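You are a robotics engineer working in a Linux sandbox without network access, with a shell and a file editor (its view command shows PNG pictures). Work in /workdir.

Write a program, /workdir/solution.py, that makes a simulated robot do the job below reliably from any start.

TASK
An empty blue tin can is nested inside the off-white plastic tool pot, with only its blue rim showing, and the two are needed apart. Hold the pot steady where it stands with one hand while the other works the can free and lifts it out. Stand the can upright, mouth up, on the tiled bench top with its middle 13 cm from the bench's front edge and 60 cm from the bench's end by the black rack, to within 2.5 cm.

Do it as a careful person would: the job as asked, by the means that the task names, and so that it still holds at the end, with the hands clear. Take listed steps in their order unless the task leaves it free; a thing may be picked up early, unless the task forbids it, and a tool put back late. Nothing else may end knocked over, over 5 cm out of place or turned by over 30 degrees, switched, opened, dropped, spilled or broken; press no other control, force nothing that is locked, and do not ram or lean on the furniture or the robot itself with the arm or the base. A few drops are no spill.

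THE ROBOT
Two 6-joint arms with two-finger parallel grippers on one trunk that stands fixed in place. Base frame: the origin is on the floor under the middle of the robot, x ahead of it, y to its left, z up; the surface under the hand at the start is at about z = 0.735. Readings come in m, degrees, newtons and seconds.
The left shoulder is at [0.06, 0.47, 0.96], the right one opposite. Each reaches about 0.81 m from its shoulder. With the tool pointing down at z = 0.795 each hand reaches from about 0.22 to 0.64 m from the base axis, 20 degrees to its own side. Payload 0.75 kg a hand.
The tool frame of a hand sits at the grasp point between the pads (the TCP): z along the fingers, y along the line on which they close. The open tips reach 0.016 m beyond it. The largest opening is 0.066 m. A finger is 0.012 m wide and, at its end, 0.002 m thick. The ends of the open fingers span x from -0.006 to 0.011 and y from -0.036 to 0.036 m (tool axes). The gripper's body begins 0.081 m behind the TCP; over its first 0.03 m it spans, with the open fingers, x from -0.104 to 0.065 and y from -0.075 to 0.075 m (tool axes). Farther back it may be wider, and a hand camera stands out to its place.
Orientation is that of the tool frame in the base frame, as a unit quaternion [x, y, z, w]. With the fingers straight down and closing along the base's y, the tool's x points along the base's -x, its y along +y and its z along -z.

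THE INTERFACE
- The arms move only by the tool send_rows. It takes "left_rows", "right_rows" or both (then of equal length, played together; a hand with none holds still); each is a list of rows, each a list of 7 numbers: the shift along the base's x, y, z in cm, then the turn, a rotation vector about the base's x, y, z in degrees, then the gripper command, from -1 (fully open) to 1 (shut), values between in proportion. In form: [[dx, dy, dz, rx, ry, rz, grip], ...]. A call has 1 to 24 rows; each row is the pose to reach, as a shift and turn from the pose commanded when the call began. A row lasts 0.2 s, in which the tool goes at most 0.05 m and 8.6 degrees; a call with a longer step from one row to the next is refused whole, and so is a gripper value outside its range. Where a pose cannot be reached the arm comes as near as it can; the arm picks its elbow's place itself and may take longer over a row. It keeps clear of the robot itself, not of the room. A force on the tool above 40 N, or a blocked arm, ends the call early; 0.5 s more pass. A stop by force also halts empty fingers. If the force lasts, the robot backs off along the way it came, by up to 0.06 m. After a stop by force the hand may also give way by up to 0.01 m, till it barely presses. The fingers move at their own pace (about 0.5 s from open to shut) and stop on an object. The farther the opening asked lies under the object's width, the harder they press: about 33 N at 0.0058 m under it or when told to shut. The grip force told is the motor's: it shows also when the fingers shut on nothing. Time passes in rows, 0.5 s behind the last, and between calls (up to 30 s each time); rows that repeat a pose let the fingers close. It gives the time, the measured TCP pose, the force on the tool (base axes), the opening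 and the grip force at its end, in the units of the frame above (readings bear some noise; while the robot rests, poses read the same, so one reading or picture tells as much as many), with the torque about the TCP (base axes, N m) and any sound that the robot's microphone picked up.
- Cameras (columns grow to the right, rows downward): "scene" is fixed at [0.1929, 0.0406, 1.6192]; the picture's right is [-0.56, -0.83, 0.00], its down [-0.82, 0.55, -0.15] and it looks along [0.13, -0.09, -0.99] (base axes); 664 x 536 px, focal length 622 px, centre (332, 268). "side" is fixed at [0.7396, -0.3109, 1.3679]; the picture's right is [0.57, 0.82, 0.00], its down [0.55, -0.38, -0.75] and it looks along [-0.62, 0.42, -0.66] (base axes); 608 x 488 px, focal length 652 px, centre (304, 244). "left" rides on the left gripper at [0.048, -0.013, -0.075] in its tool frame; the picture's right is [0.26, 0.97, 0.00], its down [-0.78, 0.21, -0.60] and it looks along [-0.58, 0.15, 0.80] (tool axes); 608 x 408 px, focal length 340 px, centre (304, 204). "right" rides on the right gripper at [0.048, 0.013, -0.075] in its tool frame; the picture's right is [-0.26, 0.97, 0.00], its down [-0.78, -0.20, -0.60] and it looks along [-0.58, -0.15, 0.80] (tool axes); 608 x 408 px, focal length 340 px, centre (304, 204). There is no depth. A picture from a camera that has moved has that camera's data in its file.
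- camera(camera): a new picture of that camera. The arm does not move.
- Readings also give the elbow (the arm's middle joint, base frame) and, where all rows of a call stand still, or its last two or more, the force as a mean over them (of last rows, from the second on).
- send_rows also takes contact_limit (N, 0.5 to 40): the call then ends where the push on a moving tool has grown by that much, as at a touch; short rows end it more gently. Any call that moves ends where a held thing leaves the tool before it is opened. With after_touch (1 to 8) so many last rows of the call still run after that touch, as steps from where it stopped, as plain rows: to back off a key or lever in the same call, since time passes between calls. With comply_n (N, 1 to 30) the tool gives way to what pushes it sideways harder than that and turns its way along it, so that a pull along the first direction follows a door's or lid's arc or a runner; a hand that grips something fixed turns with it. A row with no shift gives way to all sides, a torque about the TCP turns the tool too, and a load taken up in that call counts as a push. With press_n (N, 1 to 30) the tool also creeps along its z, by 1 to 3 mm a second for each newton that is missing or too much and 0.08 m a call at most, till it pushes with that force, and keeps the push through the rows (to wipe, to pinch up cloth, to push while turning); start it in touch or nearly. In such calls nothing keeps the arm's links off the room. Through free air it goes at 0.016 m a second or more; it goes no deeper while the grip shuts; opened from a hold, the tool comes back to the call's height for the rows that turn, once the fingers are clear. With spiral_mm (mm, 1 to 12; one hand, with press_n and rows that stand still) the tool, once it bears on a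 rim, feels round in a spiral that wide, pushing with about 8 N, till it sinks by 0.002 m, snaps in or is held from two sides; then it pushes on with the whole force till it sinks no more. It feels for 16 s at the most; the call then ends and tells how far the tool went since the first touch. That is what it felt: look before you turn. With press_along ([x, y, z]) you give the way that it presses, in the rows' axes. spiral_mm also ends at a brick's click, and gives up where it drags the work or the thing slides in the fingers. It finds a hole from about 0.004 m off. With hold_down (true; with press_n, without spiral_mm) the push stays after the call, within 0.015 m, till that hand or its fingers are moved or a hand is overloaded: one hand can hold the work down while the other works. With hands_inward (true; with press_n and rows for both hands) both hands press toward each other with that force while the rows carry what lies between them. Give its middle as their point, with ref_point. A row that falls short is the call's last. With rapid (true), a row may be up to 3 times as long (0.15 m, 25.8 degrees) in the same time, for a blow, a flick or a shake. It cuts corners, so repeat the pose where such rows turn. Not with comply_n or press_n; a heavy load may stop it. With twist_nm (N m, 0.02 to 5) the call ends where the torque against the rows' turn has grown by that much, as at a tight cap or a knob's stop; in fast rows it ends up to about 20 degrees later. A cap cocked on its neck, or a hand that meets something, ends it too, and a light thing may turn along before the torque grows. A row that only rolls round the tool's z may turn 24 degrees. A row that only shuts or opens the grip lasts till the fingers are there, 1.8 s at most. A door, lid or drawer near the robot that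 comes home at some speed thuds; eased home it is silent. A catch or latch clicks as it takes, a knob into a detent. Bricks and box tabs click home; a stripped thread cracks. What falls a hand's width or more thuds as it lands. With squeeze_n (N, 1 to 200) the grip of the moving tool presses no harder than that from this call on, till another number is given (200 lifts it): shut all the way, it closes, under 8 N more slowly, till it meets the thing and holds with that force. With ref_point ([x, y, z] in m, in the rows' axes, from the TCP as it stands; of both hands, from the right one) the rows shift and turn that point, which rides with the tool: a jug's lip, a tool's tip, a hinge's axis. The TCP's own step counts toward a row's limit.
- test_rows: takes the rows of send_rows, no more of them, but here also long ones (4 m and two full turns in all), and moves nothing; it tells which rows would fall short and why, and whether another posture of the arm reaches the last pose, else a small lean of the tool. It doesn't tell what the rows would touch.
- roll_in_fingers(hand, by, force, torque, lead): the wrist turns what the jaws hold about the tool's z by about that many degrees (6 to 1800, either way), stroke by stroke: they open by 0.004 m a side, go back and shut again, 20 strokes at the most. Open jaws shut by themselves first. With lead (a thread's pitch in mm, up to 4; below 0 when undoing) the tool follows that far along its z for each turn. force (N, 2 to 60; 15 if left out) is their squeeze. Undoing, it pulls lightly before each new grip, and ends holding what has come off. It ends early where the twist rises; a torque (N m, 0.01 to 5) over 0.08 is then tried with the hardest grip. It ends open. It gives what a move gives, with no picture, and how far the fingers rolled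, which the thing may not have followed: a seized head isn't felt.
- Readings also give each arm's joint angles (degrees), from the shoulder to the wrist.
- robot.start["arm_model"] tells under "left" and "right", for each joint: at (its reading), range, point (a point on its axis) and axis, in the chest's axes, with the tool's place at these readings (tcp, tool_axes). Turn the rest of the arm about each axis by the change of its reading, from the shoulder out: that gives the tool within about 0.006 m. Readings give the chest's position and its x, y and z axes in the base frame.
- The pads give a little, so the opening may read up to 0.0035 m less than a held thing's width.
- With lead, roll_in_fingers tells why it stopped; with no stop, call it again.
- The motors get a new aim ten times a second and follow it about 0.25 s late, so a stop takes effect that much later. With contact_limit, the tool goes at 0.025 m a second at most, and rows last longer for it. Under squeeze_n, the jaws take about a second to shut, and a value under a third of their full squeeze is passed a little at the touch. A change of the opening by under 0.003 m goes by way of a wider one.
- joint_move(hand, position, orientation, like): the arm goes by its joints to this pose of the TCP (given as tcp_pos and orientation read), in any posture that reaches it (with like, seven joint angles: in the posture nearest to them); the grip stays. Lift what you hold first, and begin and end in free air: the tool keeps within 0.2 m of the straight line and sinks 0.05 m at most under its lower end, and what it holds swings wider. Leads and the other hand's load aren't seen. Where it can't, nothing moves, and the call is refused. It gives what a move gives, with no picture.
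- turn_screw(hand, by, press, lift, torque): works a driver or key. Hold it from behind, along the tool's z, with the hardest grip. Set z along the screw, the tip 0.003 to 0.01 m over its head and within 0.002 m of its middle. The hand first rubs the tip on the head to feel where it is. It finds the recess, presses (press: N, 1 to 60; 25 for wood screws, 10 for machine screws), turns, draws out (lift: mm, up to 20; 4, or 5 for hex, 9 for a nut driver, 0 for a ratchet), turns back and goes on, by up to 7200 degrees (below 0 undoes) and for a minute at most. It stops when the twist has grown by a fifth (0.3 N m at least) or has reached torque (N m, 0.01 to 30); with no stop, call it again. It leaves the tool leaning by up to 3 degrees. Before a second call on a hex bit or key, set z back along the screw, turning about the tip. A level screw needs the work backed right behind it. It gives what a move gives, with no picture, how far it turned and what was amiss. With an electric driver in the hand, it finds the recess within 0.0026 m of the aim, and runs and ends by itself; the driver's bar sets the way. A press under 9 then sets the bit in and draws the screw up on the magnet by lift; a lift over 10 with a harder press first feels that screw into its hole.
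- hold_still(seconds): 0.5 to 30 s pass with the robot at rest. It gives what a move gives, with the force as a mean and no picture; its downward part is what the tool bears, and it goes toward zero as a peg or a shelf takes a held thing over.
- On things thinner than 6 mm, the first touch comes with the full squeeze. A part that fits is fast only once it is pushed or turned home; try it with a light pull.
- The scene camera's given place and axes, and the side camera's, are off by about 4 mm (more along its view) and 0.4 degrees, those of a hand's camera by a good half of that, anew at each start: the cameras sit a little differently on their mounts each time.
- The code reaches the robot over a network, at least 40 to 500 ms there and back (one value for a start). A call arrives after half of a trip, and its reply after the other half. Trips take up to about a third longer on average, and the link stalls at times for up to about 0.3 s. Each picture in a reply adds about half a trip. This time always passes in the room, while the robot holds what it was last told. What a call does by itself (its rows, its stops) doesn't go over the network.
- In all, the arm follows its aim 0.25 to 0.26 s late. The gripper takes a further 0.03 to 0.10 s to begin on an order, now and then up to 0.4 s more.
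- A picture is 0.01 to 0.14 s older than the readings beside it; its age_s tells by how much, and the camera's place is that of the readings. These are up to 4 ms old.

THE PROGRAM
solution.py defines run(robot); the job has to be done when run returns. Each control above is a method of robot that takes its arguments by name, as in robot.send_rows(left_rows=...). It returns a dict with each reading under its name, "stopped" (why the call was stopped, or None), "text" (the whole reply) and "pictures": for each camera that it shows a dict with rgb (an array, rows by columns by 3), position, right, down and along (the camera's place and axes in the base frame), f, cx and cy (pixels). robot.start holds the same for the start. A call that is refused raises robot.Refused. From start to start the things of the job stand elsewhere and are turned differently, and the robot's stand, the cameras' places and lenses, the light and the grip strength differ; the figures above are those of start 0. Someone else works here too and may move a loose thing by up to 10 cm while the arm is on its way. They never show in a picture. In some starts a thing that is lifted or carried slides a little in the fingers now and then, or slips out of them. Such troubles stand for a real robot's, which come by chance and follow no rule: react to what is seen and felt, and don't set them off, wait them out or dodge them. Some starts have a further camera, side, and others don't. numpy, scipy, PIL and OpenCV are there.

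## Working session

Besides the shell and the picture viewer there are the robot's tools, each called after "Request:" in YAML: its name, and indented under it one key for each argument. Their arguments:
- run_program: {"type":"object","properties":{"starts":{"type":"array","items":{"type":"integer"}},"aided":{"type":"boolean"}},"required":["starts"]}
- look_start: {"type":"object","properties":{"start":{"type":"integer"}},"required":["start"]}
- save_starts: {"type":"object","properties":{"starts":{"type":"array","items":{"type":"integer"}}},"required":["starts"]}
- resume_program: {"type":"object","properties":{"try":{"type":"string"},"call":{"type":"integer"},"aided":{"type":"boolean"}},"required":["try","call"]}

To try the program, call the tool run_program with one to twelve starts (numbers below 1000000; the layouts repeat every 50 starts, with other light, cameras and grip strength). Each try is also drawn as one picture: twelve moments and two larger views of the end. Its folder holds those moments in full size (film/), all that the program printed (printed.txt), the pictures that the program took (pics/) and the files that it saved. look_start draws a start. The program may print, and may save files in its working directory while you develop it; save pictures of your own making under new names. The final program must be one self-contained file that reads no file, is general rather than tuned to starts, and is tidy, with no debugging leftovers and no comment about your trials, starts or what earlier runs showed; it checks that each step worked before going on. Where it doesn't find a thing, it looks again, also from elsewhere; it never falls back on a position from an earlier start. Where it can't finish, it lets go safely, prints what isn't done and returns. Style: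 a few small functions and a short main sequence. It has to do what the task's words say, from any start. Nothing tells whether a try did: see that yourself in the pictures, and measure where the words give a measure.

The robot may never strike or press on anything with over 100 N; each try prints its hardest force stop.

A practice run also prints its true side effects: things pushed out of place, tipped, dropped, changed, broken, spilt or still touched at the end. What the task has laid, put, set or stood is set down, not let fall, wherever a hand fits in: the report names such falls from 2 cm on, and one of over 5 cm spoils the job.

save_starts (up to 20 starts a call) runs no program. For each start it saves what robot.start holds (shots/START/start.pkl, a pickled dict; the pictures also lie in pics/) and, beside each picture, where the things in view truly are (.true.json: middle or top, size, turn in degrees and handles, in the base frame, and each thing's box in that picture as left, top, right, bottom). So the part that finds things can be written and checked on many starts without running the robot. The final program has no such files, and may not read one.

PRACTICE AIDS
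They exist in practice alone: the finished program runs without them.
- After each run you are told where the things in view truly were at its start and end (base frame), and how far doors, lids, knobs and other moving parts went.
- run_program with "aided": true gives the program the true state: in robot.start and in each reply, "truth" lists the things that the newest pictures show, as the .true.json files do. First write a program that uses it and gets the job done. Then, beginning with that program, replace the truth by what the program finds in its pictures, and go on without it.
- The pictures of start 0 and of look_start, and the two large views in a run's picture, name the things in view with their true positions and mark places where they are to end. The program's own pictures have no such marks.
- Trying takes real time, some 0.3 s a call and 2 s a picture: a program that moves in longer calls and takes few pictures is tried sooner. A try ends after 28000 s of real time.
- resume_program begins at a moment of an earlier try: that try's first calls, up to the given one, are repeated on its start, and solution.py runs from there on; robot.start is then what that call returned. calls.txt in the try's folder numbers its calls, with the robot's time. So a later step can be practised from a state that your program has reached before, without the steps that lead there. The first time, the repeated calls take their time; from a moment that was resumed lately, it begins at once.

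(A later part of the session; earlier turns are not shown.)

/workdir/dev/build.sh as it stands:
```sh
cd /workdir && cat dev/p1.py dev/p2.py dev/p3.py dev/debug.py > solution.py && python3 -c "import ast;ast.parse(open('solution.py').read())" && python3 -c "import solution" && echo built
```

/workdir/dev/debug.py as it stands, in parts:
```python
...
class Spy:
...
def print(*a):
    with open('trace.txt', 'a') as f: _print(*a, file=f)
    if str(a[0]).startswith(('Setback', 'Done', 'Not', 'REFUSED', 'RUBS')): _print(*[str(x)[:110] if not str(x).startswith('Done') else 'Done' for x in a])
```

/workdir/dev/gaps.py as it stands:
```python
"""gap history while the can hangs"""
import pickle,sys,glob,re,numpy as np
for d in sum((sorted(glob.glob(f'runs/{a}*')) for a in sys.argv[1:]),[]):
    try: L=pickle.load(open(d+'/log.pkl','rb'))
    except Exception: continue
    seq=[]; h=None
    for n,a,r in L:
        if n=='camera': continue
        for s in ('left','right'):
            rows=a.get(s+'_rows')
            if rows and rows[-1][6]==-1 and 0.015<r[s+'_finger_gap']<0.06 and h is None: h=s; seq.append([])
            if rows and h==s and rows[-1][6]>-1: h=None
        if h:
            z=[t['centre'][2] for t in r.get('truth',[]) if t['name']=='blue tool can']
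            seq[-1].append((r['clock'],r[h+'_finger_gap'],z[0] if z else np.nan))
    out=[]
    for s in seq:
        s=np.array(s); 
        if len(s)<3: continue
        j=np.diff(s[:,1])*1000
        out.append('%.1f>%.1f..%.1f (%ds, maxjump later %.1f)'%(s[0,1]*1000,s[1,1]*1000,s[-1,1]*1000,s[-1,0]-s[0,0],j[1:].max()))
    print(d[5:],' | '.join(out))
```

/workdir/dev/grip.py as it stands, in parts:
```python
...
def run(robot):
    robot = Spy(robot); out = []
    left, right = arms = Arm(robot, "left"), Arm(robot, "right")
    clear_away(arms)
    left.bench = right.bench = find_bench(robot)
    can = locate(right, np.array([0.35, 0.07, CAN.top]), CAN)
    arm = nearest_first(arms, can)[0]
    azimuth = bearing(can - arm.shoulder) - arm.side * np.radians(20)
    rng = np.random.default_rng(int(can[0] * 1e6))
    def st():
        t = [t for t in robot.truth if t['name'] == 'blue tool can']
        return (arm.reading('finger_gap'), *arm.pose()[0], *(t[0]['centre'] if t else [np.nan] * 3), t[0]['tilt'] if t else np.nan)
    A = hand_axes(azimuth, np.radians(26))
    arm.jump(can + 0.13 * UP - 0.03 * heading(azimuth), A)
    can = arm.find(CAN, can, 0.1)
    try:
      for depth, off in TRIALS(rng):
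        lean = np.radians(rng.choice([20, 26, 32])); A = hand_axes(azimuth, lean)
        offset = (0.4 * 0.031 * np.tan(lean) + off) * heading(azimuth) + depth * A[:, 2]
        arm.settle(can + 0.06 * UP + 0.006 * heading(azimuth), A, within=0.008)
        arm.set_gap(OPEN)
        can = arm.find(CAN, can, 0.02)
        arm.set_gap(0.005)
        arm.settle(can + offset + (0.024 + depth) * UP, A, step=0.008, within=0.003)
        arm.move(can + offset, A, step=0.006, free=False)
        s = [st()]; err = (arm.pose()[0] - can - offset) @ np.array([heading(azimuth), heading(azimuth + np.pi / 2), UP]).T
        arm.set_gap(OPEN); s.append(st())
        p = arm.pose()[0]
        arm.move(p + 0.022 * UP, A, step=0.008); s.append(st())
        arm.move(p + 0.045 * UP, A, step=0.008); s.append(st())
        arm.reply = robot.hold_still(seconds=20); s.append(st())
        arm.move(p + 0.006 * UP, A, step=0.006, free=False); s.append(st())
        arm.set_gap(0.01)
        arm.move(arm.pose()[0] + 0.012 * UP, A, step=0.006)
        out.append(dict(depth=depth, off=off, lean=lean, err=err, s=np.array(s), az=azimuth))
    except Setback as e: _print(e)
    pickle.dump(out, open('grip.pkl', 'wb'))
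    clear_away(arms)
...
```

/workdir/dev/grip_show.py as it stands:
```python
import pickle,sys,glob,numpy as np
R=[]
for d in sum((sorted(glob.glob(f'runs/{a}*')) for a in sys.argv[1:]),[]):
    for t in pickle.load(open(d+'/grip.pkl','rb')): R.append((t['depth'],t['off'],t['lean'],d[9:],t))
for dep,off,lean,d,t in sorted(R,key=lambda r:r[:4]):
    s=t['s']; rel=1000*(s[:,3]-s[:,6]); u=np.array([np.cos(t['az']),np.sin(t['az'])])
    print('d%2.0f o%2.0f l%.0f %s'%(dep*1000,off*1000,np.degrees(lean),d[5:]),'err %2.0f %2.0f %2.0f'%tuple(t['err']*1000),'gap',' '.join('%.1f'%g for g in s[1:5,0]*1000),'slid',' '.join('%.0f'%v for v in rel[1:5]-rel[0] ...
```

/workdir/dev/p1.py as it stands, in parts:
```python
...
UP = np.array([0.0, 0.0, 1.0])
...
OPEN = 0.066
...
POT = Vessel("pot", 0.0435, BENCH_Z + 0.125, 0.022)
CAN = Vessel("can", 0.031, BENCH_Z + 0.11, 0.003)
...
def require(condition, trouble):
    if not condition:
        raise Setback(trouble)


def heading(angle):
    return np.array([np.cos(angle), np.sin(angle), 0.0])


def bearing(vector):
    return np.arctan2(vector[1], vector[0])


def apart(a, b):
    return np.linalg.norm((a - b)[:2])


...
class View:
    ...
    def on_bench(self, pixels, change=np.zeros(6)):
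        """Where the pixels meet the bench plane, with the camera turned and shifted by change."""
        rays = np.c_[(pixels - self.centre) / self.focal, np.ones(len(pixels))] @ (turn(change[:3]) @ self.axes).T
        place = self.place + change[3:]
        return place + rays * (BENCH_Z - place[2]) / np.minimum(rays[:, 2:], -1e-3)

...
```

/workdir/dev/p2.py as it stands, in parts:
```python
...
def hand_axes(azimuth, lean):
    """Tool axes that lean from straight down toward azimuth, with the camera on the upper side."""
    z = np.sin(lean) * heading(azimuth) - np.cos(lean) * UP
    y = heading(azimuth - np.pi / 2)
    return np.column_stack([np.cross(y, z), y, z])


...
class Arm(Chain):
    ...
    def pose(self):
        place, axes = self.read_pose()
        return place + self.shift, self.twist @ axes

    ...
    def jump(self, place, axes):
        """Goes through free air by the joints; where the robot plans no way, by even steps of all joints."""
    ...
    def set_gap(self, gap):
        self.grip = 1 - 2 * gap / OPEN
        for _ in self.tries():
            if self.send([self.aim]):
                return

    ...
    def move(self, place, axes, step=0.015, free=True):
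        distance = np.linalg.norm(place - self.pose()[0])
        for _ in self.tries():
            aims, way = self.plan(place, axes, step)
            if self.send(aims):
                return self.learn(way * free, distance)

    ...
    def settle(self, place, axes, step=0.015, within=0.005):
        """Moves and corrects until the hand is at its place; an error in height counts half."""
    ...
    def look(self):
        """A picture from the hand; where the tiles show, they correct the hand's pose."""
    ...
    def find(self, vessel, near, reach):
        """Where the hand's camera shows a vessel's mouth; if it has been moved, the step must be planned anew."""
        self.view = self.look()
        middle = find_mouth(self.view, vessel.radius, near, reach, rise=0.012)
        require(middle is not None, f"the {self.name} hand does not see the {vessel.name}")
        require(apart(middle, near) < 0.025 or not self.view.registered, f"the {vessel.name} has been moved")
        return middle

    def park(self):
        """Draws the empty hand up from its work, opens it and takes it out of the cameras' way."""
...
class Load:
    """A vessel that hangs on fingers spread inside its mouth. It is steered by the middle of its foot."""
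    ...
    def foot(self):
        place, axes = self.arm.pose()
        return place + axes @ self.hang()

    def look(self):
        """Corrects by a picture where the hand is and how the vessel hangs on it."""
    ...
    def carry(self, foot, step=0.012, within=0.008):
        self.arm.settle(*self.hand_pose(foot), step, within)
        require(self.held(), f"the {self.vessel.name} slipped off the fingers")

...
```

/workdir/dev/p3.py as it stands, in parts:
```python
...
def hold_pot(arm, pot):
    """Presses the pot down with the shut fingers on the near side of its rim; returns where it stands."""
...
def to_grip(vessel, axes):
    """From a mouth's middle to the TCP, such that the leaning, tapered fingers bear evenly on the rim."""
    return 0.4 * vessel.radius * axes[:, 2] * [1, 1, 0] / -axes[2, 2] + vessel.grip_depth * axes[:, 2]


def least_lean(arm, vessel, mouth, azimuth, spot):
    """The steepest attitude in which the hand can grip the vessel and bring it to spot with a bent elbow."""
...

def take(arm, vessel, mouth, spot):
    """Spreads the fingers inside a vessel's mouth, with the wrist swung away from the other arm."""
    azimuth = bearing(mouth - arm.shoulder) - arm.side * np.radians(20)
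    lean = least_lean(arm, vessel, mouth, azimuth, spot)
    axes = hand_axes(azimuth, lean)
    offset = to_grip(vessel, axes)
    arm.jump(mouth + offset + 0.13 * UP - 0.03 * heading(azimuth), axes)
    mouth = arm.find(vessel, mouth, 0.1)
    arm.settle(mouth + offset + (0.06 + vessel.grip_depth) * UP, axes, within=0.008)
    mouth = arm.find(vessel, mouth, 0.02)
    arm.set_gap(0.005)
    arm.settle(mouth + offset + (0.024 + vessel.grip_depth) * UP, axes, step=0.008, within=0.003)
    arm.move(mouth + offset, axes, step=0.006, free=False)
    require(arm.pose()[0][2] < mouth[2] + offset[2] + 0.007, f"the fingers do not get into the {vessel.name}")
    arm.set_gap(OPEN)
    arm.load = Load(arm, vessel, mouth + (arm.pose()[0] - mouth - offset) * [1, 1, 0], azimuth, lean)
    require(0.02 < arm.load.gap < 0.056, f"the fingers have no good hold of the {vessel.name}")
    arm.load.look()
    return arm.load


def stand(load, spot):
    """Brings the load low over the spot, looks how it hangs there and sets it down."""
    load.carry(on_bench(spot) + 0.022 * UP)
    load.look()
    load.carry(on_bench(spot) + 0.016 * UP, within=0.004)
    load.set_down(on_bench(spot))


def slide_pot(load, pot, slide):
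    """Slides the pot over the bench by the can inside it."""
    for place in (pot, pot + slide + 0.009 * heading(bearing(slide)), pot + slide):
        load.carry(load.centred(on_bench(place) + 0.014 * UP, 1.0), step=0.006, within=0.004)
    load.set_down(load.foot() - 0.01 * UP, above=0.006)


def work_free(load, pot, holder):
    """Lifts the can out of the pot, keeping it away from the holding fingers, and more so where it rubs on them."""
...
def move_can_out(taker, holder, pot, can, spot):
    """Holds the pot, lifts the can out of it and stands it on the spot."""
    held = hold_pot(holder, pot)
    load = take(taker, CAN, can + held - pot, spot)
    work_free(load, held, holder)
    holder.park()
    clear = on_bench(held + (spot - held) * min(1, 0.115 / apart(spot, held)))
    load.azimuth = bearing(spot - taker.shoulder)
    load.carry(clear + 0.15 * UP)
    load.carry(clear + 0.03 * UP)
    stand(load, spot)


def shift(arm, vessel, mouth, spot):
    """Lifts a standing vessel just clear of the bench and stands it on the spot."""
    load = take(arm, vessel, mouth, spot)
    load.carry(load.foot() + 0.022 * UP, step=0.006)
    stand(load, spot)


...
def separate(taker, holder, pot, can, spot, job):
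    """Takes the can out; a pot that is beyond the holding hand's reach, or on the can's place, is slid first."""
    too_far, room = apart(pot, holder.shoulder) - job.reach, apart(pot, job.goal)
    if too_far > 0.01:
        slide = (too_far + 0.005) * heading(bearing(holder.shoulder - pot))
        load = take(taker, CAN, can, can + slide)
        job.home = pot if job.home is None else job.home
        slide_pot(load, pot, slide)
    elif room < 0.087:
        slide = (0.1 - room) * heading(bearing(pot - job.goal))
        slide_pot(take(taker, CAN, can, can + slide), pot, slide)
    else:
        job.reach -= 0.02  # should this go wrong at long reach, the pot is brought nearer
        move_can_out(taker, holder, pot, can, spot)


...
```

```bash
cd /workdir; cat > dev/lift2.py <<'EOF'
"""hand error (away from holder, outward, up) and true can-pot offset at each lift stage"""
import sys,glob,re,numpy as np
num=lambda s:np.array(s.replace(',',' ').split(),float)
E=[]
for d in sum((sorted(glob.glob(f'runs/{a}*')) for a in sys.argv[1:]),[]):
    T=open(d+'/trace.txt').read().split('\n')
    i0=[i for i,l in enumerate(T) if re.search(r'set_gap 0.0 ',l)][0]
    pot=num(re.search(r'pot \[(.*?)\]',[l for l in T[:i0] if 'find pot' in l][-1]).group(1))
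    mv=[l for l in T[i0+1:] if ' move ' in l][0]
    aim=num(re.search(r'move \[(.*?)\]',mv).group(1))
    u=(pot-aim)*[1,1,0]; u/=np.linalg.norm(u); w=np.cross([0,0,1],u)*(1 if ' L ' in mv else -1)
    i1=[i for i,l in enumerate(T) if i>i0 and 'set_gap 0.066' in l][0]
    lean=[l for l in T[i0:] if ' jump ' in l][0].split()[-1]
    rel=[]; es=[]
    for l in T[i1-1:]:
        m=re.search(r'pot \[(.*?)\] y\S+ t(\d+).* can \[(.*?)\] y\S+ t(\d+)',l)
        if m and (' move ' in l or 'set_gap' in l):
            p,c=num(m.group(1)),num(m.group(3)); e=re.search(r'err \[(.*?)\]',l)
            e=num(e.group(1)) if e else None
            rel.append('(%s c%d,%d t%s)'%('' if e is None else 'e%.0f,%.0f,%.0f'%(e@u,e@w,e[2]),1000*(c-p)@u,1000*(c-p)@w,m.group(4)))
            if e is not None: es.append([e@u,e@w,e[2]])
            if c[2]>0.9: break
    print(d[10:],'l'+lean,' '.join(rel[:7])); E.append(es[1:4]+es[-1:])
E=np.array(E); print('mean',E.mean(0).round(1).tolist(),'sd',E.std(0).round(1).tolist())
EOF
python3 dev/lift2.py 026 028
```

```text
tart129 l32 (e-1,0,-2 c4,0 t0) ( c-1,2 t0) (e-0,-1,-7 c0,0 t3) (e-0,-3,-5 c0,-7 t2) (e-0,0,-2 c0,-5 t4) (e-0,-1,1 c0,-13 t8)
tart309 l20 (e-1,1,1 c0,0 t0) ( c-2,0 t0) (e-1,-1,-8 c3,-2 t2) (e-0,-1,-0 c5,-2 t3) (e0,-0,-0 c6,-1 t3) (e0,-0,3 c5,-7 t7)
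tart311 l20 (e0,1,-1 c4,0 t0) ( c4,0 t0) (e-2,-2,-8 c6,-2 t1) (e-1,0,-0 c7,0 t2) (e-1,-0,0 c7,0 t3) (e1,-1,1 c10,-1 t4)
tart317 l25 (e1,1,1 c4,0 t0) ( c1,-1 t1) (e1,-4,-8 c2,-4 t0) (e2,-1,-0 c3,-1 t2) (e0,0,-1 c0,0 t3) (e-0,1,1 c0,0 t4)
tart326 l20 (e1,-1,-0 c5,0 t0) ( c3,0 t0) (e-1,-3,-7 c2,-3 t1) (e0,2,2 c4,2 t3) (e-0,0,3 c3,0 t4) (e-1,1,-0 c2,0 t3)
tart333 l24 (e0,-0,-2 c1,5 t0) ( c1,6 t0) (e-2,-3,-16 c1,0 t0) (e0,-2,-5 c6,0 t1) (e-0,-1,0 c6,1 t3) (e1,-0,-2 c7,0 t4) (e0,-0,4 c6,-5 t10)
tart334 l27 (e0,0,-0 c4,0 t0) ( c3,0 t0) (e0,-1,-6 c2,1 t2) (e1,-2,-1 c2,0 t2) (e-0,0,-1 c0,2 t2) (e-2,0,1 c-4,1 t2)
tart335 l32 (e1,0,2 c1,5 t0) ( c1,6 t0) (e-2,1,-10 c1,0 t8) (e1,-2,-1 c4,-5 t7) (e-1,-1,-1 c1,-8 t8) (e1,0,6 c5,-15 t12)
tart338 l32 (e0,-1,-2 c5,-1 t0) ( c0,3 t0) (e-0,-2,-11 c2,3 t0) (e-2,-1,-1 c5,2 t1) (e-0,-1,-1 c6,0 t1) (e0,0,1 c7,1 t1) (e1,-0,2 c8,-3 t4)
tart339 l21 (e1,-0,-1 c1,5 t0) ( c1,4 t0) (e-2,-1,-12 c4,0 t3) (e-2,-3,-4 c5,-3 t4) (e-1,2,0 c6,-1 t6) (e3,1,6 c13,-8 t11)
tart344 l32 (e-0,-0,5 c0,4 t0) ( c0,5 t0) (e-1,-2,-9 c3,-2 t2) (e-0,-1,-1 c4,-3 t4) (e-1,-1,-1 c3,-3 t5) (e0,-1,1 c4,-11 t9)
tart349 l20 (e0,1,1 c4,-1 t0) ( c3,0 t1) (e-1,-0,-4 c2,-1 t1) (e-1,-1,-1 c4,-2 t0) (e0,0,1 c5,-2 t1) (e1,0,2 c8,-3 t1)
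tart355 l20 (e1,-0,1 c4,0 t0) ( c2,0 t0) (e3,-5,-10 c2,-4 t1) (e2,-4,-10 c2,-1 t2) (e-1,0,3 c0,4 t5) (e-3,1,5 c0,4 t7)
tart356 l20 (e1,1,1 c-1,5 t0) ( c1,6 t0) (e-1,-1,-10 c4,-2 t1) (e-2,-1,-0 c5,-2 t2) (e-1,-0,-0 c6,-1 t3) (e2,-1,3 c10,-7 t5)
tart361 l20 (e-0,1,-0 c4,0 t0) ( c4,0 t0) (e-1,-2,-6 c2,-6 t1) (e-1,-1,-0 c3,-5 t2) (e-1,1,-1 c2,-4 t2) (e-0,-1,1 c3,-7 t3)
tart362 l20 (e1,0,1 c4,0 t0) ( c2,0 t0) (e0,-2,-5 c2,-4 t1) (e1,-1,1 c4,-2 t1) (e-0,0,-0 c4,-1 t1) (e-0,-1,0 c4,-4 t1)
tart367 l24 (e2,-0,0 c4,0 t0) ( c2,0 t0) (e-1,-2,-7 c3,-3 t1) (e-1,-0,-0 c3,-2 t1) (e-1,-1,0 c3,-3 t0) (e-1,0,1 c3,-2 t1)
tart369 l32 (e1,1,2 c4,0 t0) ( c-1,1 t0) (e3,-2,-3 c-4,5 t1) (e0,-2,-5 c-1,-2 t1) (e2,-0,1 c0,0 t0) (e3,-1,-1 c1,-1 t0) (e-6,2,5 c-8,4 t4)
tart376 l20 (e-0,-1,-2 c4,-1 t0) ( c2,-1 t0) (e-2,-3,-7 c1,-2 t2) (e-1,-1,-2 c3,1 t5) (e-1,1,2 c3,1 t5) (e1,-0,0 c5,0 t5)
tart379 l32 (e2,1,1 c4,0 t0) ( c-1,1 t0) (e3,-2,-11 c2,-2 t4) (e0,-0,-1 c0,-2 t5) (e-0,-1,-2 c1,-4 t6) (e-1,-0,4 c3,-10 t11)
tart383 l26 (e-0,-0,0 c1,4 t0) ( c2,5 t0) (e0,-2,-10 c5,0 t1) (e-0,-1,-10 c4,0 t0) (e-1,-1,-1 c3,0 t2) (e0,0,1 c3,-5 t7)
tart384 l25 (e-1,0,0 c4,-1 t0) ( c1,-1 t0) (e0,-5,-10 c2,-5 t1) (e1,-1,0 c3,-1 t3) (e1,0,-0 c1,0 t3) (e-1,0,1 c-2,0 t3)
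tart396 l30 (e1,-1,-2 c4,0 t0) ( c2,0 t1) (e1,-0,-0 c3,-2 t1) (e-0,1,-0 c1,-3 t2) (e-0,0,-1 c1,-4 t2) (e1,-2,0 c2,-9 t2)
tart398 l32 (e-1,-0,1 c4,0 t0) ( c0,1 t1) (e1,-1,0 c0,-1 t1) (e-0,0,-0 c0,0 t1) (e1,-1,-1 c0,-3 t1) (e-0,1,2 c-1,-4 t2)
mean [[-0.1, -1.9, -7.7], [-0.1, -1.0, -1.9], [-0.3, -0.1, -0.0], [-0.2, 0.0, 2.2]] sd [[1.5, 1.4, 3.5], [1.0, 1.2, 2.9], [0.9, 0.7, 1.4], [1.8, 0.9, 1.8]]
```

```bash
cd /workdir; python3 - <<'EOF'
import pickle,glob
S=pickle.load(open(sorted(glob.glob('shots/*/start.pkl'))[0],'rb'))
import numpy as np
def plain(x):
    if isinstance(x,dict): return {k:plain(v) for k,v in x.items()}
    return np.asarray(x).tolist()
open('dev/resume_head.py','w').write('''

# ---- resume support
ARM_MODEL = %r
def resumed(robot):
    robot = Spy(robot)
    r = robot.hold_still(seconds=0.5)
    robot.start = dict(r, arm_model=ARM_MODEL, pictures={"scene": None})
    return robot
''' % plain(S['arm_model']))
EOF
sed -e 's/robot = Spy(robot); out = \[\]/robot = resumed(robot); out = []/' -e 's/for depth, off in TRIALS(rng):/for depth, off, lean in TRIALS(rng):/' -e 's/lean = np.radians(rng.choice(\[20, 26, 32\]))/lean = np.radians(lean)/' -e 's/seconds=20/seconds=8/' -e 's/p + 0.045 \* UP/p + 0.03 * UP/' dev/grip.py | head -n -2 > dev/grip2.py
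cat >> dev/grip2.py <<'EOF'
def TRIALS(rng):
    return [(d, 0.0, l) for l in (32, 22) for d in (-0.009, -0.006, -0.003, 0.0, 0.003, 0.007, 0.011)]
EOF
cat dev/p1.py dev/p2.py dev/p3.py dev/debug.py dev/resume_head.py dev/grip2.py > solution.py; python3 -c "import solution"; tail -4 runs/028_start355/calls.txt; tail -4 runs/028_start362/calls.txt
```

```text
63 123.4 s send_rows
64 125.5 s joint_move
65 125.6 s camera
66 126.3 s camera
62 115.2 s send_rows
63 117.2 s joint_move
64 117.4 s camera
65 117.9 s camera
```

Request:
resume_program:
  try: "028_start355"
  call: 64
  aided: true

```text
start 355: the program ran to its end; ended at 608 s after 191 calls; force stops 0; side effects: none; picture: runs/033_start355/film.png
truly, at the start (base frame, m): white tool pot middle [0.474, -0.064, 0.798], turned -45.0 degrees; blue tool can middle [0.477, -0.067, 0.794], turned -45.0 degrees; tiled bench top top [0.778, -0.424, 0.735], turned -45.0 degrees; green carrier bag middle [0.545, 0.173, 0.762]; brown scrap board middle [0.545, 0.205, 0.746], turned -70.0 degrees; yellow scrap board middle [0.615, 0.16, 0.758], turned -13.0 degrees; key scrap board middle [0.615, 0.127, 0.746], turned -35.0 degrees; cooker less key middle [0.692, 0.326, 0.895], slid to -0.0 (shut 0.0, open 0.001)
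truly, at the end (base frame, m): white tool pot middle [0.477, -0.068, 0.798], turned -43.0 degrees; blue tool can middle [0.377, -0.004, 0.79], turned -41.0 degrees; tiled bench top top [0.778, -0.424, 0.735], turned -45.0 degrees; white woven sack middle [0.585, 0.564, 0.846], turned -45.0 degrees; cooker less key middle [0.692, 0.326, 0.895], slid to -0.0 (shut 0.0, open 0.001); cooker timer key middle [0.711, 0.331, 0.895], slid to -0.0 (shut 0.0, open 0.001)
truly, parts that move: cooker less key slides from 0 (shut) to 1 (open) mm: -0 at the start, -0 to -0 on the way, -0 at the end; cooker timer key slides from 0 (shut) to 1 (open) mm: -0 at the start, -0 to -0 on the way, -0 at the end; cooker soup key slides from 0 (shut) to 1 (open) mm: -0 at the start, -0 to -0 on the way, -0 at the end; long nose pliers handle turns from 0 (shut) to 32 (open) degrees: 0 at the start, 0 to 0 on the way, 0 at the end; cooker power key slides from 0 (shut) to 2 (open) mm: -0 at the start, -0 to -0 on the way, -0 at the end
```

```bash
cd /workdir; python3 dev/grip_show.py 033
```

```text
d-9 o 0 l22 355 err  0  1 -1 gap 41.1 41.1 41.4 41.8 slid -1 -1 -1 -0 tilt 2 1
d-9 o 0 l32 355 err  0  1  0 gap 39.2 39.2 39.2 39.6 slid -1 -1 -1 -2 tilt 1 1
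d-6 o 0 l22 355 err -0  1 -0 gap 39.2 39.2 39.2 39.6 slid -0 -0 -0 0 tilt 1 1
d-6 o 0 l32 355 err  1 -1  1 gap 38.9 39.2 39.2 39.2 slid 0 -0 -0 -0 tilt 1 2
d-3 o 0 l22 355 err -1 -0 -1 gap 36.6 38.9 38.9 38.9 slid 1 2 2 3 tilt 1 1
d-3 o 0 l32 355 err  1  1  2 gap 37.4 39.2 39.2 39.2 slid 0 0 0 1 tilt 0 2
d 0 o 0 l22 355 err -2  0 -0 gap 33.7 38.5 38.5 38.5 slid 1 4 4 4 tilt 0 1
d 0 o 0 l32 355 err  1  1  2 gap 32.9 34.8 34.8 34.8 slid 0 1 2 2 tilt 1 3
d 3 o 0 l22 355 err -0  1 -0 gap 30.3 31.4 31.4 31.8 slid 2 2 2 2 tilt 0 2
d 3 o 0 l32 355 err  1 -1  0 gap 28.5 31.8 32.2 32.6 slid 1 2 3 3 tilt 2 4
d 7 o 0 l22 355 err  1 -3  1 gap 26.6 30.7 30.7 31.1 slid 0 2 3 3 tilt 3 5
d 7 o 0 l32 355 err -1 -0  1 gap 27.0 32.2 32.6 32.6 slid 3 6 6 6 tilt 1 3
d11 o 0 l22 355 err -0 -0 -1 gap 20.4 30.0 30.0 30.3 slid 2 8 8 9 tilt 4 5
d11 o 0 l32 355 err 12 -0 23 gap 35.5 39.2 39.2 39.2 slid -6 -5 -5 -5 tilt 9 8
```

```bash
cd /workdir; mkdir -p dev/v028; cp dev/p1.py dev/p2.py dev/p3.py dev/v028/
python3 - <<'EOF'
p=open('dev/p3.py').read()
a=p.index('def take(arm'); b=p.index('def stand(load')
p=p[:a]+'''def reach_over(arm, vessel, mouth, spot):
    """Brings the hand over a vessel, the wrist swung away from the other arm; returns the mouth, azimuth and lean."""
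    azimuth = bearing(mouth - arm.shoulder) - arm.side * np.radians(20)
    lean = least_lean(arm, vessel, mouth, azimuth, spot)
    axes = hand_axes(azimuth, lean)
    offset = to_grip(vessel, axes)
    arm.jump(mouth + offset + 0.13 * UP - 0.03 * heading(azimuth), axes)
    mouth = arm.find(vessel, mouth, 0.1)
    arm.settle(mouth + offset + (0.06 + vessel.grip_depth) * UP, axes, within=0.008)
    return arm.find(vessel, mouth, 0.02), azimuth, lean


def spread_inside(arm, vessel, mouth, azimuth, lean, nudge=None):
    """Puts the shut fingers into a vessel's mouth, moves them aside by nudge if given, and spreads them."""
    axes = hand_axes(azimuth, lean)
    place = mouth + to_grip(vessel, axes)
    arm.set_gap(0.005)
    arm.settle(place + (0.024 + vessel.grip_depth) * UP, axes, step=0.008, within=0.003)
    arm.move(place, axes, step=0.006, free=False)
    require(arm.pose()[0][2] < place[2] + 0.007, f"the fingers do not get into the {vessel.name}")
    if nudge is not None:
        arm.move(place + nudge, axes, step=0.003, free=False)
    arm.set_gap(OPEN)
    arm.load = Load(arm, vessel, mouth + (arm.pose()[0] - place) * [1, 1, 0], azimuth, lean)
    require(0.02 < arm.load.gap < 0.056, f"the fingers have no good hold of the {vessel.name}")
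    arm.load.look()
    return arm.load


def take_nested(arm, can, spot):
    """Grips the can toward the pot's far side, where the leaning fingers clear its rim; returns load and pot."""
    can, azimuth, lean = reach_over(arm, CAN, can, spot)
    pot = arm.find(POT, np.r_[can[:2], POT.top], 0.015)
    nudge = (pot - can) * [1, 1, 0] + 0.011 * np.tan(lean) * heading(azimuth)
    return spread_inside(arm, CAN, can, azimuth, lean, nudge), pot


'''+p[b:]
p=p.replace('''def slide_pot(load, pot, slide):
    """Slides the pot over the bench by the can inside it."""
''','''def slide_pot(arm, can, slide):
    """Slides the pot over the bench by the can inside it."""
    load, pot = take_nested(arm, can, can + slide)
''')
p=p.replace('''    held = hold_pot(holder, pot)
    load = take(taker, CAN, can + held - pot, spot)
    work_free(load, held, holder)
    holder.park()
    clear = on_bench(held + (spot - held) * min(1, 0.115 / apart(spot, held)))
''','''    held = hold_pot(holder, pot)
    load, pot = take_nested(taker, can + held - pot, spot)
    work_free(load, pot, holder)
    holder.park()
    clear = on_bench(pot + (spot - pot) * min(1, 0.115 / apart(spot, pot)))
''')
p=p.replace('''    load = take(arm, vessel, mouth, spot)
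    load.carry(load.foot() + 0.022''','''    load = spread_inside(arm, vessel, *reach_over(arm, vessel, mouth, spot))
    load.carry(load.foot() + 0.022''')
p=p.replace('''        slide = (too_far + 0.005) * heading(bearing(holder.shoulder - pot))
        load = take(taker, CAN, can, can + slide)
        job.home = pot if job.home is None else job.home
        slide_pot(load, pot, slide)
    elif room < 0.087:
        slide = (0.1 - room) * heading(bearing(pot - job.goal))
        slide_pot(take(taker, CAN, can, can + slide), pot, slide)
''','''        slide_pot(taker, can, (too_far + 0.005) * heading(bearing(holder.shoulder - pot)), job)
    elif room < 0.087:
        slide_pot(taker, can, (0.1 - room) * heading(bearing(pot - job.goal)))
''')
open('dev/p3.py','w').write(p)
EOF
grep -n "slide_pot\|job.home" dev/p3.py
```

```text
152:def slide_pot(arm, can, slide):
219:        slide_pot(taker, can, (too_far + 0.005) * heading(bearing(holder.shoulder - pot)), job)
221:        slide_pot(taker, can, (0.1 - room) * heading(bearing(pot - job.goal)))
241:    elif job.home is not None and apart(pot, job.home) > 0.015:
243:        shift(nearest_first((left, right), pot)[0], POT, pot, job.home)
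```

```bash
cd /workdir; python3 - <<'EOF'
p=open('dev/p3.py').read()
p=p.replace('''def slide_pot(arm, can, slide):
    """Slides the pot over the bench by the can inside it."""
    load, pot = take_nested(arm, can, can + slide)
''','''def slide_pot(load, pot, slide):
    """Slides the pot over the bench by the can inside it."""
''')
p=p.replace('''        slide_pot(taker, can, (too_far + 0.005) * heading(bearing(holder.shoulder - pot)), job)
    elif room < 0.087:
        slide_pot(taker, can, (0.1 - room) * heading(bearing(pot - job.goal)))
''','''        slide = (too_far + 0.005) * heading(bearing(holder.shoulder - pot))
        load, pot = take_nested(taker, can, can + slide)
        job.home = pot if job.home is None else job.home
        slide_pot(load, pot, slide)
    elif room < 0.087:
        slide = (0.1 - room) * heading(bearing(pot - job.goal))
        slide_pot(*take_nested(taker, can, can + slide), slide)
''')
open('dev/p3.py','w').write(p)
EOF
sh dev/build.sh
```

```text
built
```

Request:
run_program:
  starts: [369,379,313,338,335,301,328,303,341,318,331,355]
  aided: true

```text
start 369: the program ran to its end; ended at 135 s after 75 calls; force stops 0; side effects: none; picture: runs/034_start369/film.png
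truly, at the start (base frame, m): white tool pot middle [0.414, -0.052, 0.798], turned -45.0 degrees; blue tool can middle [0.418, -0.056, 0.794], turned -45.0 degrees; tiled bench top top [0.813, -0.318, 0.735], turned -45.0 degrees; green carrier bag middle [0.581, 0.279, 0.762]; brown scrap board middle [0.58, 0.311, 0.746], turned -70.0 degrees; key scrap board middle [0.651, 0.233, 0.746], turned -35.0 degrees; yellow scrap board middle [0.651, 0.266, 0.758], turned -13.0 degrees
truly, at the end (base frame, m): white tool pot middle [0.416, -0.053, 0.798], turned -44.0 degrees; blue tool can middle [0.351, 0.143, 0.79], turned -43.0 degrees; white woven sack middle [0.621, 0.67, 0.846], turned -45.0 degrees
Done

start 379: the program ran to its end; ended at 128 s after 74 calls; force stops 0; side effects: none; picture: runs/034_start379/film.png
truly, at the start (base frame, m): white tool pot middle [0.57, -0.038, 0.798], turned -45.0 degrees; blue tool can middle [0.573, -0.041, 0.794], turned -45.0 degrees; tiled bench top top [0.884, -0.389, 0.735], turned -45.0 degrees; green carrier bag middle [0.651, 0.209, 0.762]; brown scrap board middle [0.651, 0.241, 0.746], turned -70.0 degrees
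truly, at the end (base frame, m): white tool pot middle [0.574, -0.044, 0.798], turned -45.0 degrees; blue tool can middle [0.422, 0.072, 0.79], turned -45.0 degrees
Done

start 313: the program ran to its end; ended at 126 s after 68 calls; force stops 0; side effects: none; picture: runs/034_start313/film.png
truly, at the start (base frame, m): white tool pot middle [0.464, -0.074, 0.798], turned -45.0 degrees; blue tool can middle [0.467, -0.077, 0.794], turned -45.0 degrees; tiled bench top top [0.849, -0.354, 0.735], turned -45.0 degrees; green carrier bag middle [0.616, 0.244, 0.762]; brown scrap board middle [0.615, 0.276, 0.746], turned -70.0 degrees; yellow scrap board middle [0.686, 0.231, 0.758], turned -13.0 degrees; key scrap board middle [0.686, 0.198, 0.746], turned -35.0 degrees
truly, at the end (base frame, m): white tool pot middle [0.465, -0.073, 0.798], turned -44.0 degrees; blue tool can middle [0.389, 0.104, 0.79], turned -47.0 degrees; white woven sack middle [0.656, 0.635, 0.846], turned -45.0 degrees
RUBS 0.015076950183243842
Done

start 338: the program ran to its end; ended at 135 s after 74 calls; force stops 0; side effects: none; picture: runs/034_start338/film.png
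truly, at the start (base frame, m): white tool pot middle [0.483, -0.002, 0.798], turned -45.0 degrees; blue tool can middle [0.486, -0.006, 0.794], turned -45.0 degrees; tiled bench top top [0.884, -0.389, 0.735], turned -45.0 degrees
truly, at the end (base frame, m): white tool pot middle [0.485, -0.003, 0.798], turned -43.0 degrees; blue tool can middle [0.426, 0.085, 0.79], turned -53.0 degrees
Done

start 335: the program ran to its end; ended at 125 s after 70 calls; force stops 0; side effects: none; picture: runs/034_start335/film.png
truly, at the start (base frame, m): white tool pot middle [0.557, 0.02, 0.798], turned -45.0 degrees; blue tool can middle [0.561, 0.016, 0.794], turned -45.0 degrees; tiled bench top top [0.849, -0.354, 0.735], turned -45.0 degrees; green carrier bag middle [0.616, 0.244, 0.762]; brown scrap board middle [0.615, 0.276, 0.746], turned -70.0 degrees; yellow scrap board middle [0.686, 0.231, 0.758], turned -13.0 degrees; key scrap board middle [0.686, 0.198, 0.746], turned -35.0 degrees; stored circuit board middle [0.745, 0.401, 0.755], turned -48.0 degrees
truly, at the end (base frame, m): white tool pot middle [0.562, 0.022, 0.798], turned -45.0 degrees; blue tool can middle [0.396, 0.102, 0.79], turned -33.0 degrees
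truly, parts that move: long nose pliers handle turns from 0 (shut) to 32 (open) degrees: 0 at the start, 0 to 0 on the way, 0 at the end
RUBS 0.0169731593779473
Done

start 301: the program ran to its end; ended at 123 s after 67 calls; force stops 0; side effects: none; picture: runs/034_start301/film.png
truly, at the start (base frame, m): white tool pot middle [0.434, -0.033, 0.798], turned -45.0 degrees; blue tool can middle [0.438, -0.036, 0.794], turned -45.0 degrees; tiled bench top top [0.813, -0.318, 0.735], turned -45.0 degrees; green carrier bag middle [0.581, 0.279, 0.762]; brown scrap board middle [0.58, 0.311, 0.746], turned -70.0 degrees; yellow scrap board middle [0.651, 0.266, 0.758], turned -13.0 degrees; key scrap board middle [0.651, 0.233, 0.746], turned -35.0 degrees; cooker less key middle [0.728, 0.432, 0.895], slid to -0.0 (shut 0.0, open 0.001); cooker more key middle [0.745, 0.415, 0.895], slid to -0.0 (shut 0.0, open 0.001); cooker rice key middle [0.762, 0.398, 0.895], slid to -0.0 (shut 0.0, open 0.001); cooker timer key middle [0.747, 0.437, 0.895], slid to -0.0 (shut 0.0, open 0.001); cooker soup key middle [0.764, 0.42, 0.895], slid to -0.0 (shut 0.0, open 0.001); cooker milk key middle [0.779, 0.381, 0.894], slid to -0.0 (shut 0.0, open 0.001); cooker fry key middle [0.781, 0.403, 0.894], slid to -0.0 (shut 0.0, open 0.001); stored circuit board middle [0.709, 0.436, 0.755], turned -48.0 degrees; stored circuit board middle [0.748, 0.465, 0.818], turned -42.0 degrees
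truly, at the end (base frame, m): white tool pot middle [0.435, -0.032, 0.798], turned -44.0 degrees; blue tool can middle [0.355, 0.137, 0.79], turned -41.0 degrees; white woven sack middle [0.621, 0.67, 0.846], turned -45.0 degrees
truly, parts that move: cooker less key slides from 0 (shut) to 1 (open) mm: -0 at the start, -0 to -0 on the way, -0 at the end; cooker more key slides from 0 (shut) to 1 (open) mm: -0 at the start, -0 to -0 on the way, -0 at the end; cooker rice key slides from 0 (shut) to 1 (open) mm: -0 at the start, -0 to -0 on the way, -0 at the end; cooker timer key slides from 0 (shut) to 1 (open) mm: -0 at the start, -0 to -0 on the way, -0 at the end; cooker soup key slides from 0 (shut) to 1 (open) mm: -0 at the start, -0 to -0 on the way, -0 at the end; cooker milk key slides from 0 (shut) to 1 (open) mm: -0 at the start, -0 to -0 on the way, -0 at the end; cooker fry key slides from 0 (shut) to 1 (open) mm: -0 at the start, -0 to -0 on the way, -0 at the end
Done

start 328: the program ran to its end; ended at 133 s after 76 calls; force stops 0; side effects: none; picture: runs/034_start328/film.png
truly, at the start (base frame, m): white tool pot middle [0.602, -0.121, 0.798], turned -45.0 degrees; blue tool can middle [0.605, -0.124, 0.794], turned -45.0 degrees; tiled bench top top [0.813, -0.318, 0.735], turned -45.0 degrees; green carrier bag middle [0.581, 0.279, 0.762]; brown scrap board middle [0.58, 0.311, 0.746], turned -70.0 degrees; key scrap board middle [0.651, 0.233, 0.746], turned -35.0 degrees; yellow scrap board middle [0.651, 0.266, 0.758], turned -13.0 degrees
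truly, at the end (base frame, m): white tool pot middle [0.605, -0.123, 0.798], turned -45.0 degrees; blue tool can middle [0.352, 0.14, 0.79], turned -31.0 degrees; tiled bench top top [0.813, -0.318, 0.735], turned -45.0 degrees; white woven sack middle [0.621, 0.67, 0.846], turned -45.0 degrees
truly, parts that move: long nose pliers handle turns from 0 (shut) to 32 (open) degrees: 0 at the start, 0 to 0 on the way, 0 at the end; red clip jaw turns from 0 (shut) to 28 (open) degrees: -0 at the start, -0 to -0 on the way, -0 at the end
RUBS 0.017780310823548917
Done

start 303: the program ran to its end; ended at 170 s after 96 calls; force stops 0; side effects: none; picture: runs/034_start303/film.png
truly, at the start (base frame, m): white tool pot middle [0.613, -0.132, 0.798], turned -45.0 degrees; blue tool can middle [0.617, -0.136, 0.794], turned -45.0 degrees; tiled bench top top [0.849, -0.353, 0.735], turned -45.0 degrees; green carrier bag middle [0.616, 0.244, 0.762]; brown scrap board middle [0.615, 0.276, 0.746], turned -70.0 degrees; key scrap board middle [0.686, 0.198, 0.746], turned -35.0 degrees; yellow scrap board middle [0.686, 0.231, 0.758], turned -13.0 degrees
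truly, at the end (base frame, m): white tool pot middle [0.605, -0.12, 0.798], turned -39.0 degrees; blue tool can middle [0.389, 0.106, 0.79], turned -35.0 degrees; white woven sack middle [0.656, 0.635, 0.846], turned -45.0 degrees
Done

start 341: the program ran to its end; ended at 125 s after 69 calls; force stops 0; side effects: none; picture: runs/034_start341/film.png
truly, at the start (base frame, m): white tool pot middle [0.54, -0.058, 0.798], turned -45.0 degrees; blue tool can middle [0.543, -0.062, 0.794], turned -45.0 degrees; tiled bench top top [0.849, -0.353, 0.735], turned -45.0 degrees; green carrier bag middle [0.616, 0.244, 0.762]; brown scrap board middle [0.615, 0.276, 0.746], turned -70.0 degrees; yellow scrap board middle [0.686, 0.231, 0.758], turned -13.0 degrees; key scrap board middle [0.686, 0.198, 0.746], turned -35.0 degrees
truly, at the end (base frame, m): white tool pot middle [0.541, -0.056, 0.798], turned -44.0 degrees; blue tool can middle [0.389, 0.107, 0.79], turned -42.0 degrees; white woven sack middle [0.656, 0.635, 0.846], turned -45.0 degrees
Done

start 318: the program ran to its end; ended at 160 s after 73 calls; force stops 0; side effects: none; picture: runs/034_start318/film.png
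truly, at the start (base frame, m): white tool pot middle [0.522, -0.015, 0.798], turned -45.0 degrees; blue tool can middle [0.525, -0.019, 0.794], turned -45.0 degrees; tiled bench top top [0.813, -0.389, 0.735], turned -45.0 degrees; green carrier bag middle [0.58, 0.209, 0.762]; brown scrap board middle [0.58, 0.241, 0.746], turned -70.0 degrees; yellow scrap board middle [0.651, 0.195, 0.758], turned -13.0 degrees; key scrap board middle [0.65, 0.163, 0.746], turned -35.0 degrees
truly, at the end (base frame, m): white tool pot middle [0.527, -0.015, 0.798], turned -43.0 degrees; blue tool can middle [0.355, 0.071, 0.79], turned -49.0 degrees
truly, parts that move: long nose pliers handle turns from 0 (shut) to 32 (open) degrees: 0 at the start, 0 to 0 on the way, 0 at the end
Done

start 331: the program ran to its end; ended at 140 s after 70 calls; force stops 0; side effects: none; picture: runs/034_start331/film.png
truly, at the start (base frame, m): white tool pot middle [0.475, -0.062, 0.798], turned -45.0 degrees; blue tool can middle [0.479, -0.066, 0.794], turned -45.0 degrees; tiled bench top top [0.849, -0.354, 0.735], turned -45.0 degrees; green carrier bag middle [0.616, 0.244, 0.762]; brown scrap board middle [0.615, 0.276, 0.746], turned -70.0 degrees
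truly, at the end (base frame, m): white tool pot middle [0.478, -0.063, 0.798], turned -41.0 degrees; blue tool can middle [0.387, 0.105, 0.79], turned -42.0 degrees; white woven sack middle [0.656, 0.635, 0.846], turned -45.0 degrees
RUBS 0.015440935736418804
Done

start 355: the program ran to its end; ended at 120 s after 67 calls; force stops 0; side effects: none; picture: runs/034_start355/film.png
truly, at the start (base frame, m): white tool pot middle [0.474, -0.064, 0.798], turned -45.0 degrees; blue tool can middle [0.477, -0.067, 0.794], turned -45.0 degrees; tiled bench top top [0.778, -0.424, 0.735], turned -45.0 degrees; green carrier bag middle [0.545, 0.173, 0.762]; brown scrap board middle [0.545, 0.205, 0.746], turned -70.0 degrees; yellow scrap board middle [0.615, 0.16, 0.758], turned -13.0 degrees; key scrap board middle [0.615, 0.127, 0.746], turned -35.0 degrees; cooker less key middle [0.692, 0.326, 0.895], slid to -0.0 (shut 0.0, open 0.001)
truly, at the end (base frame, m): white tool pot middle [0.474, -0.064, 0.798], turned -45.0 degrees; blue tool can middle [0.317, 0.033, 0.79], turned -44.0 degrees; tiled bench top top [0.778, -0.424, 0.735], turned -45.0 degrees; white woven sack middle [0.585, 0.564, 0.846], turned -45.0 degrees; cooker less key middle [0.692, 0.326, 0.895], slid to -0.0 (shut 0.0, open 0.001); cooker timer key middle [0.711, 0.331, 0.895], slid to -0.0 (shut 0.0, open 0.001)
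truly, parts that move: cooker less key slides from 0 (shut) to 1 (open) mm: -0 at the start, -0 to -0 on the way, -0 at the end; cooker timer key slides from 0 (shut) to 1 (open) mm: -0 at the start, -0 to -0 on the way, -0 at the end; cooker soup key slides from 0 (shut) to 1 (open) mm: -0 at the start, -0 to -0 on the way, -0 at the end; long nose pliers handle turns from 0 (shut) to 32 (open) degrees: 0 at the start, 0 to 0 on the way, 0 at the end; cooker power key slides from 0 (shut) to 2 (open) mm: -0 at the start, -0 to -0 on the way, -0 at the end
Done
```

```bash
cd /workdir; python3 dev/gaps.py 034; python3 dev/lift2.py 034
```

```text
034_start301 34.5>39.5..39.5 (44s, maxjump later 0.0)
034_start303 40.5>40.5..40.5 (16s, maxjump later 0.0) | 37.7>39.5..39.8 (43s, maxjump later 0.3)
034_start313 28.2>39.4..39.8 (45s, maxjump later 0.4)
034_start318 33.8>39.1..39.7 (49s, maxjump later 0.2)
034_start328 28.8>39.2..40.0 (45s, maxjump later 0.4)
034_start331 30.0>39.4..39.8 (49s, maxjump later 0.2)
034_start335 31.5>32.8..36.7 (43s, maxjump later 2.3)
034_start338 31.6>33.2..34.6 (42s, maxjump later 0.3)
034_start341 34.0>40.0..40.0 (42s, maxjump later 0.0)
034_start355 31.4>31.8..33.7 (42s, maxjump later 0.4)
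034_start369 26.0>39.9..45.7 (43s, maxjump later 4.8)
034_start379 35.9>37.9..38.8 (40s, maxjump later 0.2)
tart301 l32 (e3,1,4 c2,1 t0) ( c-1,6 t1) (e-1,-4,-7 c4,-2 t1) (e-1,1,1 c5,0 t2) (e-1,1,0 c7,0 t1) (e3,-1,2 c13,-2 t2)
tart303 l32 (e-0,1,4 c-1,6 t0) ( c3,4 t1) (e-2,-2,-5 c1,-6 t1) (e0,1,4 c4,-3 t2) (e1,-1,-0 c4,-8 t3) (e-1,-1,-2 c1,-14 t7)
tart313 l32 (e2,-2,-2 c1,4 t0) ( c0,7 t1) (e-0,-2,-6 c3,2 t0) (e-0,1,-0 c7,0 t1) (e-0,-3,-1 c7,-2 t1) (e-0,0,-1 c8,0 t1) (e2,-1,0 c11,-3 t1)
tart318 l32 (e1,3,3 c1,5 t0) ( c0,6 t0) (e-2,-1,-8 c1,-3 t2) (e2,0,3 c6,-4 t3) (e-1,-1,-5 c3,-8 t4) (e1,1,6 c5,-11 t9)
tart328 l32 (e2,-3,-2 c4,0 t0) ( c0,4 t0) (e-1,-2,-9 c1,1 t2) (e1,0,-1 c6,0 t3) (e-0,-1,-0 c6,-2 t3) (e0,-1,2 c7,-3 t3) (e-0,0,-0 c6,-8 t8)
tart331 l32 (e2,-4,-6 c3,0 t0) ( c0,5 t0) (e-1,-2,-7 c2,1 t1) (e-1,1,-1 c5,0 t0) (e-1,-2,-2 c6,-2 t0) (e0,-1,1 c7,-3 t0) (e2,-0,-0 c9,-4 t1)
tart335 l32 (e2,-1,-5 c0,4 t0) ( c0,7 t0) (e-5,2,-10 c0,1 t7) (e-0,-3,-15 c2,-2 t10) (e-2,-2,-3 c4,-3 t10) (e0,-0,-2 c6,-6 t12) (e6,-1,11 c12,-14 t17)
tart338 l32 (e0,-1,0 c2,3 t0) ( c0,6 t1) (e0,-1,-7 c5,1 t2) (e-0,-2,-0 c4,-1 t2) (e-0,1,-1 c4,0 t3) (e-0,-1,1 c5,-4 t5)
tart341 l32 (e-2,1,0 c2,5 t0) ( c0,6 t0) (e-2,-1,-9 c3,-2 t1) (e-1,-0,0 c4,-5 t1) (e0,1,-1 c5,-4 t1) (e-0,-1,2 c5,-12 t3)
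tart355 l20 (e2,7,7 c2,1 t0) ( c0,7 t1) (e-0,0,-3 c2,-4 t2) (e1,3,4 c4,-1 t1) (e-1,-0,0 c2,-4 t1) (e0,1,-1 c4,-5 t1)
tart369 l32 (e0,1,-1 c3,4 t0) ( c0,6 t0) (e1,1,-2 c2,4 t2) (e1,-1,0 c3,-4 t1) (e2,-1,-4 c3,-4 t1) (e-4,-0,4 c-3,-4 t2)
tart379 l32 (e1,-3,-3 c3,2 t0) ( c0,4 t0) (e3,-1,-9 c-1,-3 t6) (e-0,-5,-7 c-4,-6 t6) (e-1,-1,-5 c-2,-5 t8) (e-1,0,3 c1,-9 t12)
mean [[-0.8, -1.1, -6.9], [0.1, -0.3, -1.0], [-0.4, -0.8, -1.7], [0.7, -0.4, 2.4]] sd [[1.9, 1.5, 2.4], [1.0, 2.0, 5.0], [1.0, 1.0, 1.8], [2.4, 0.6, 3.4]]
```

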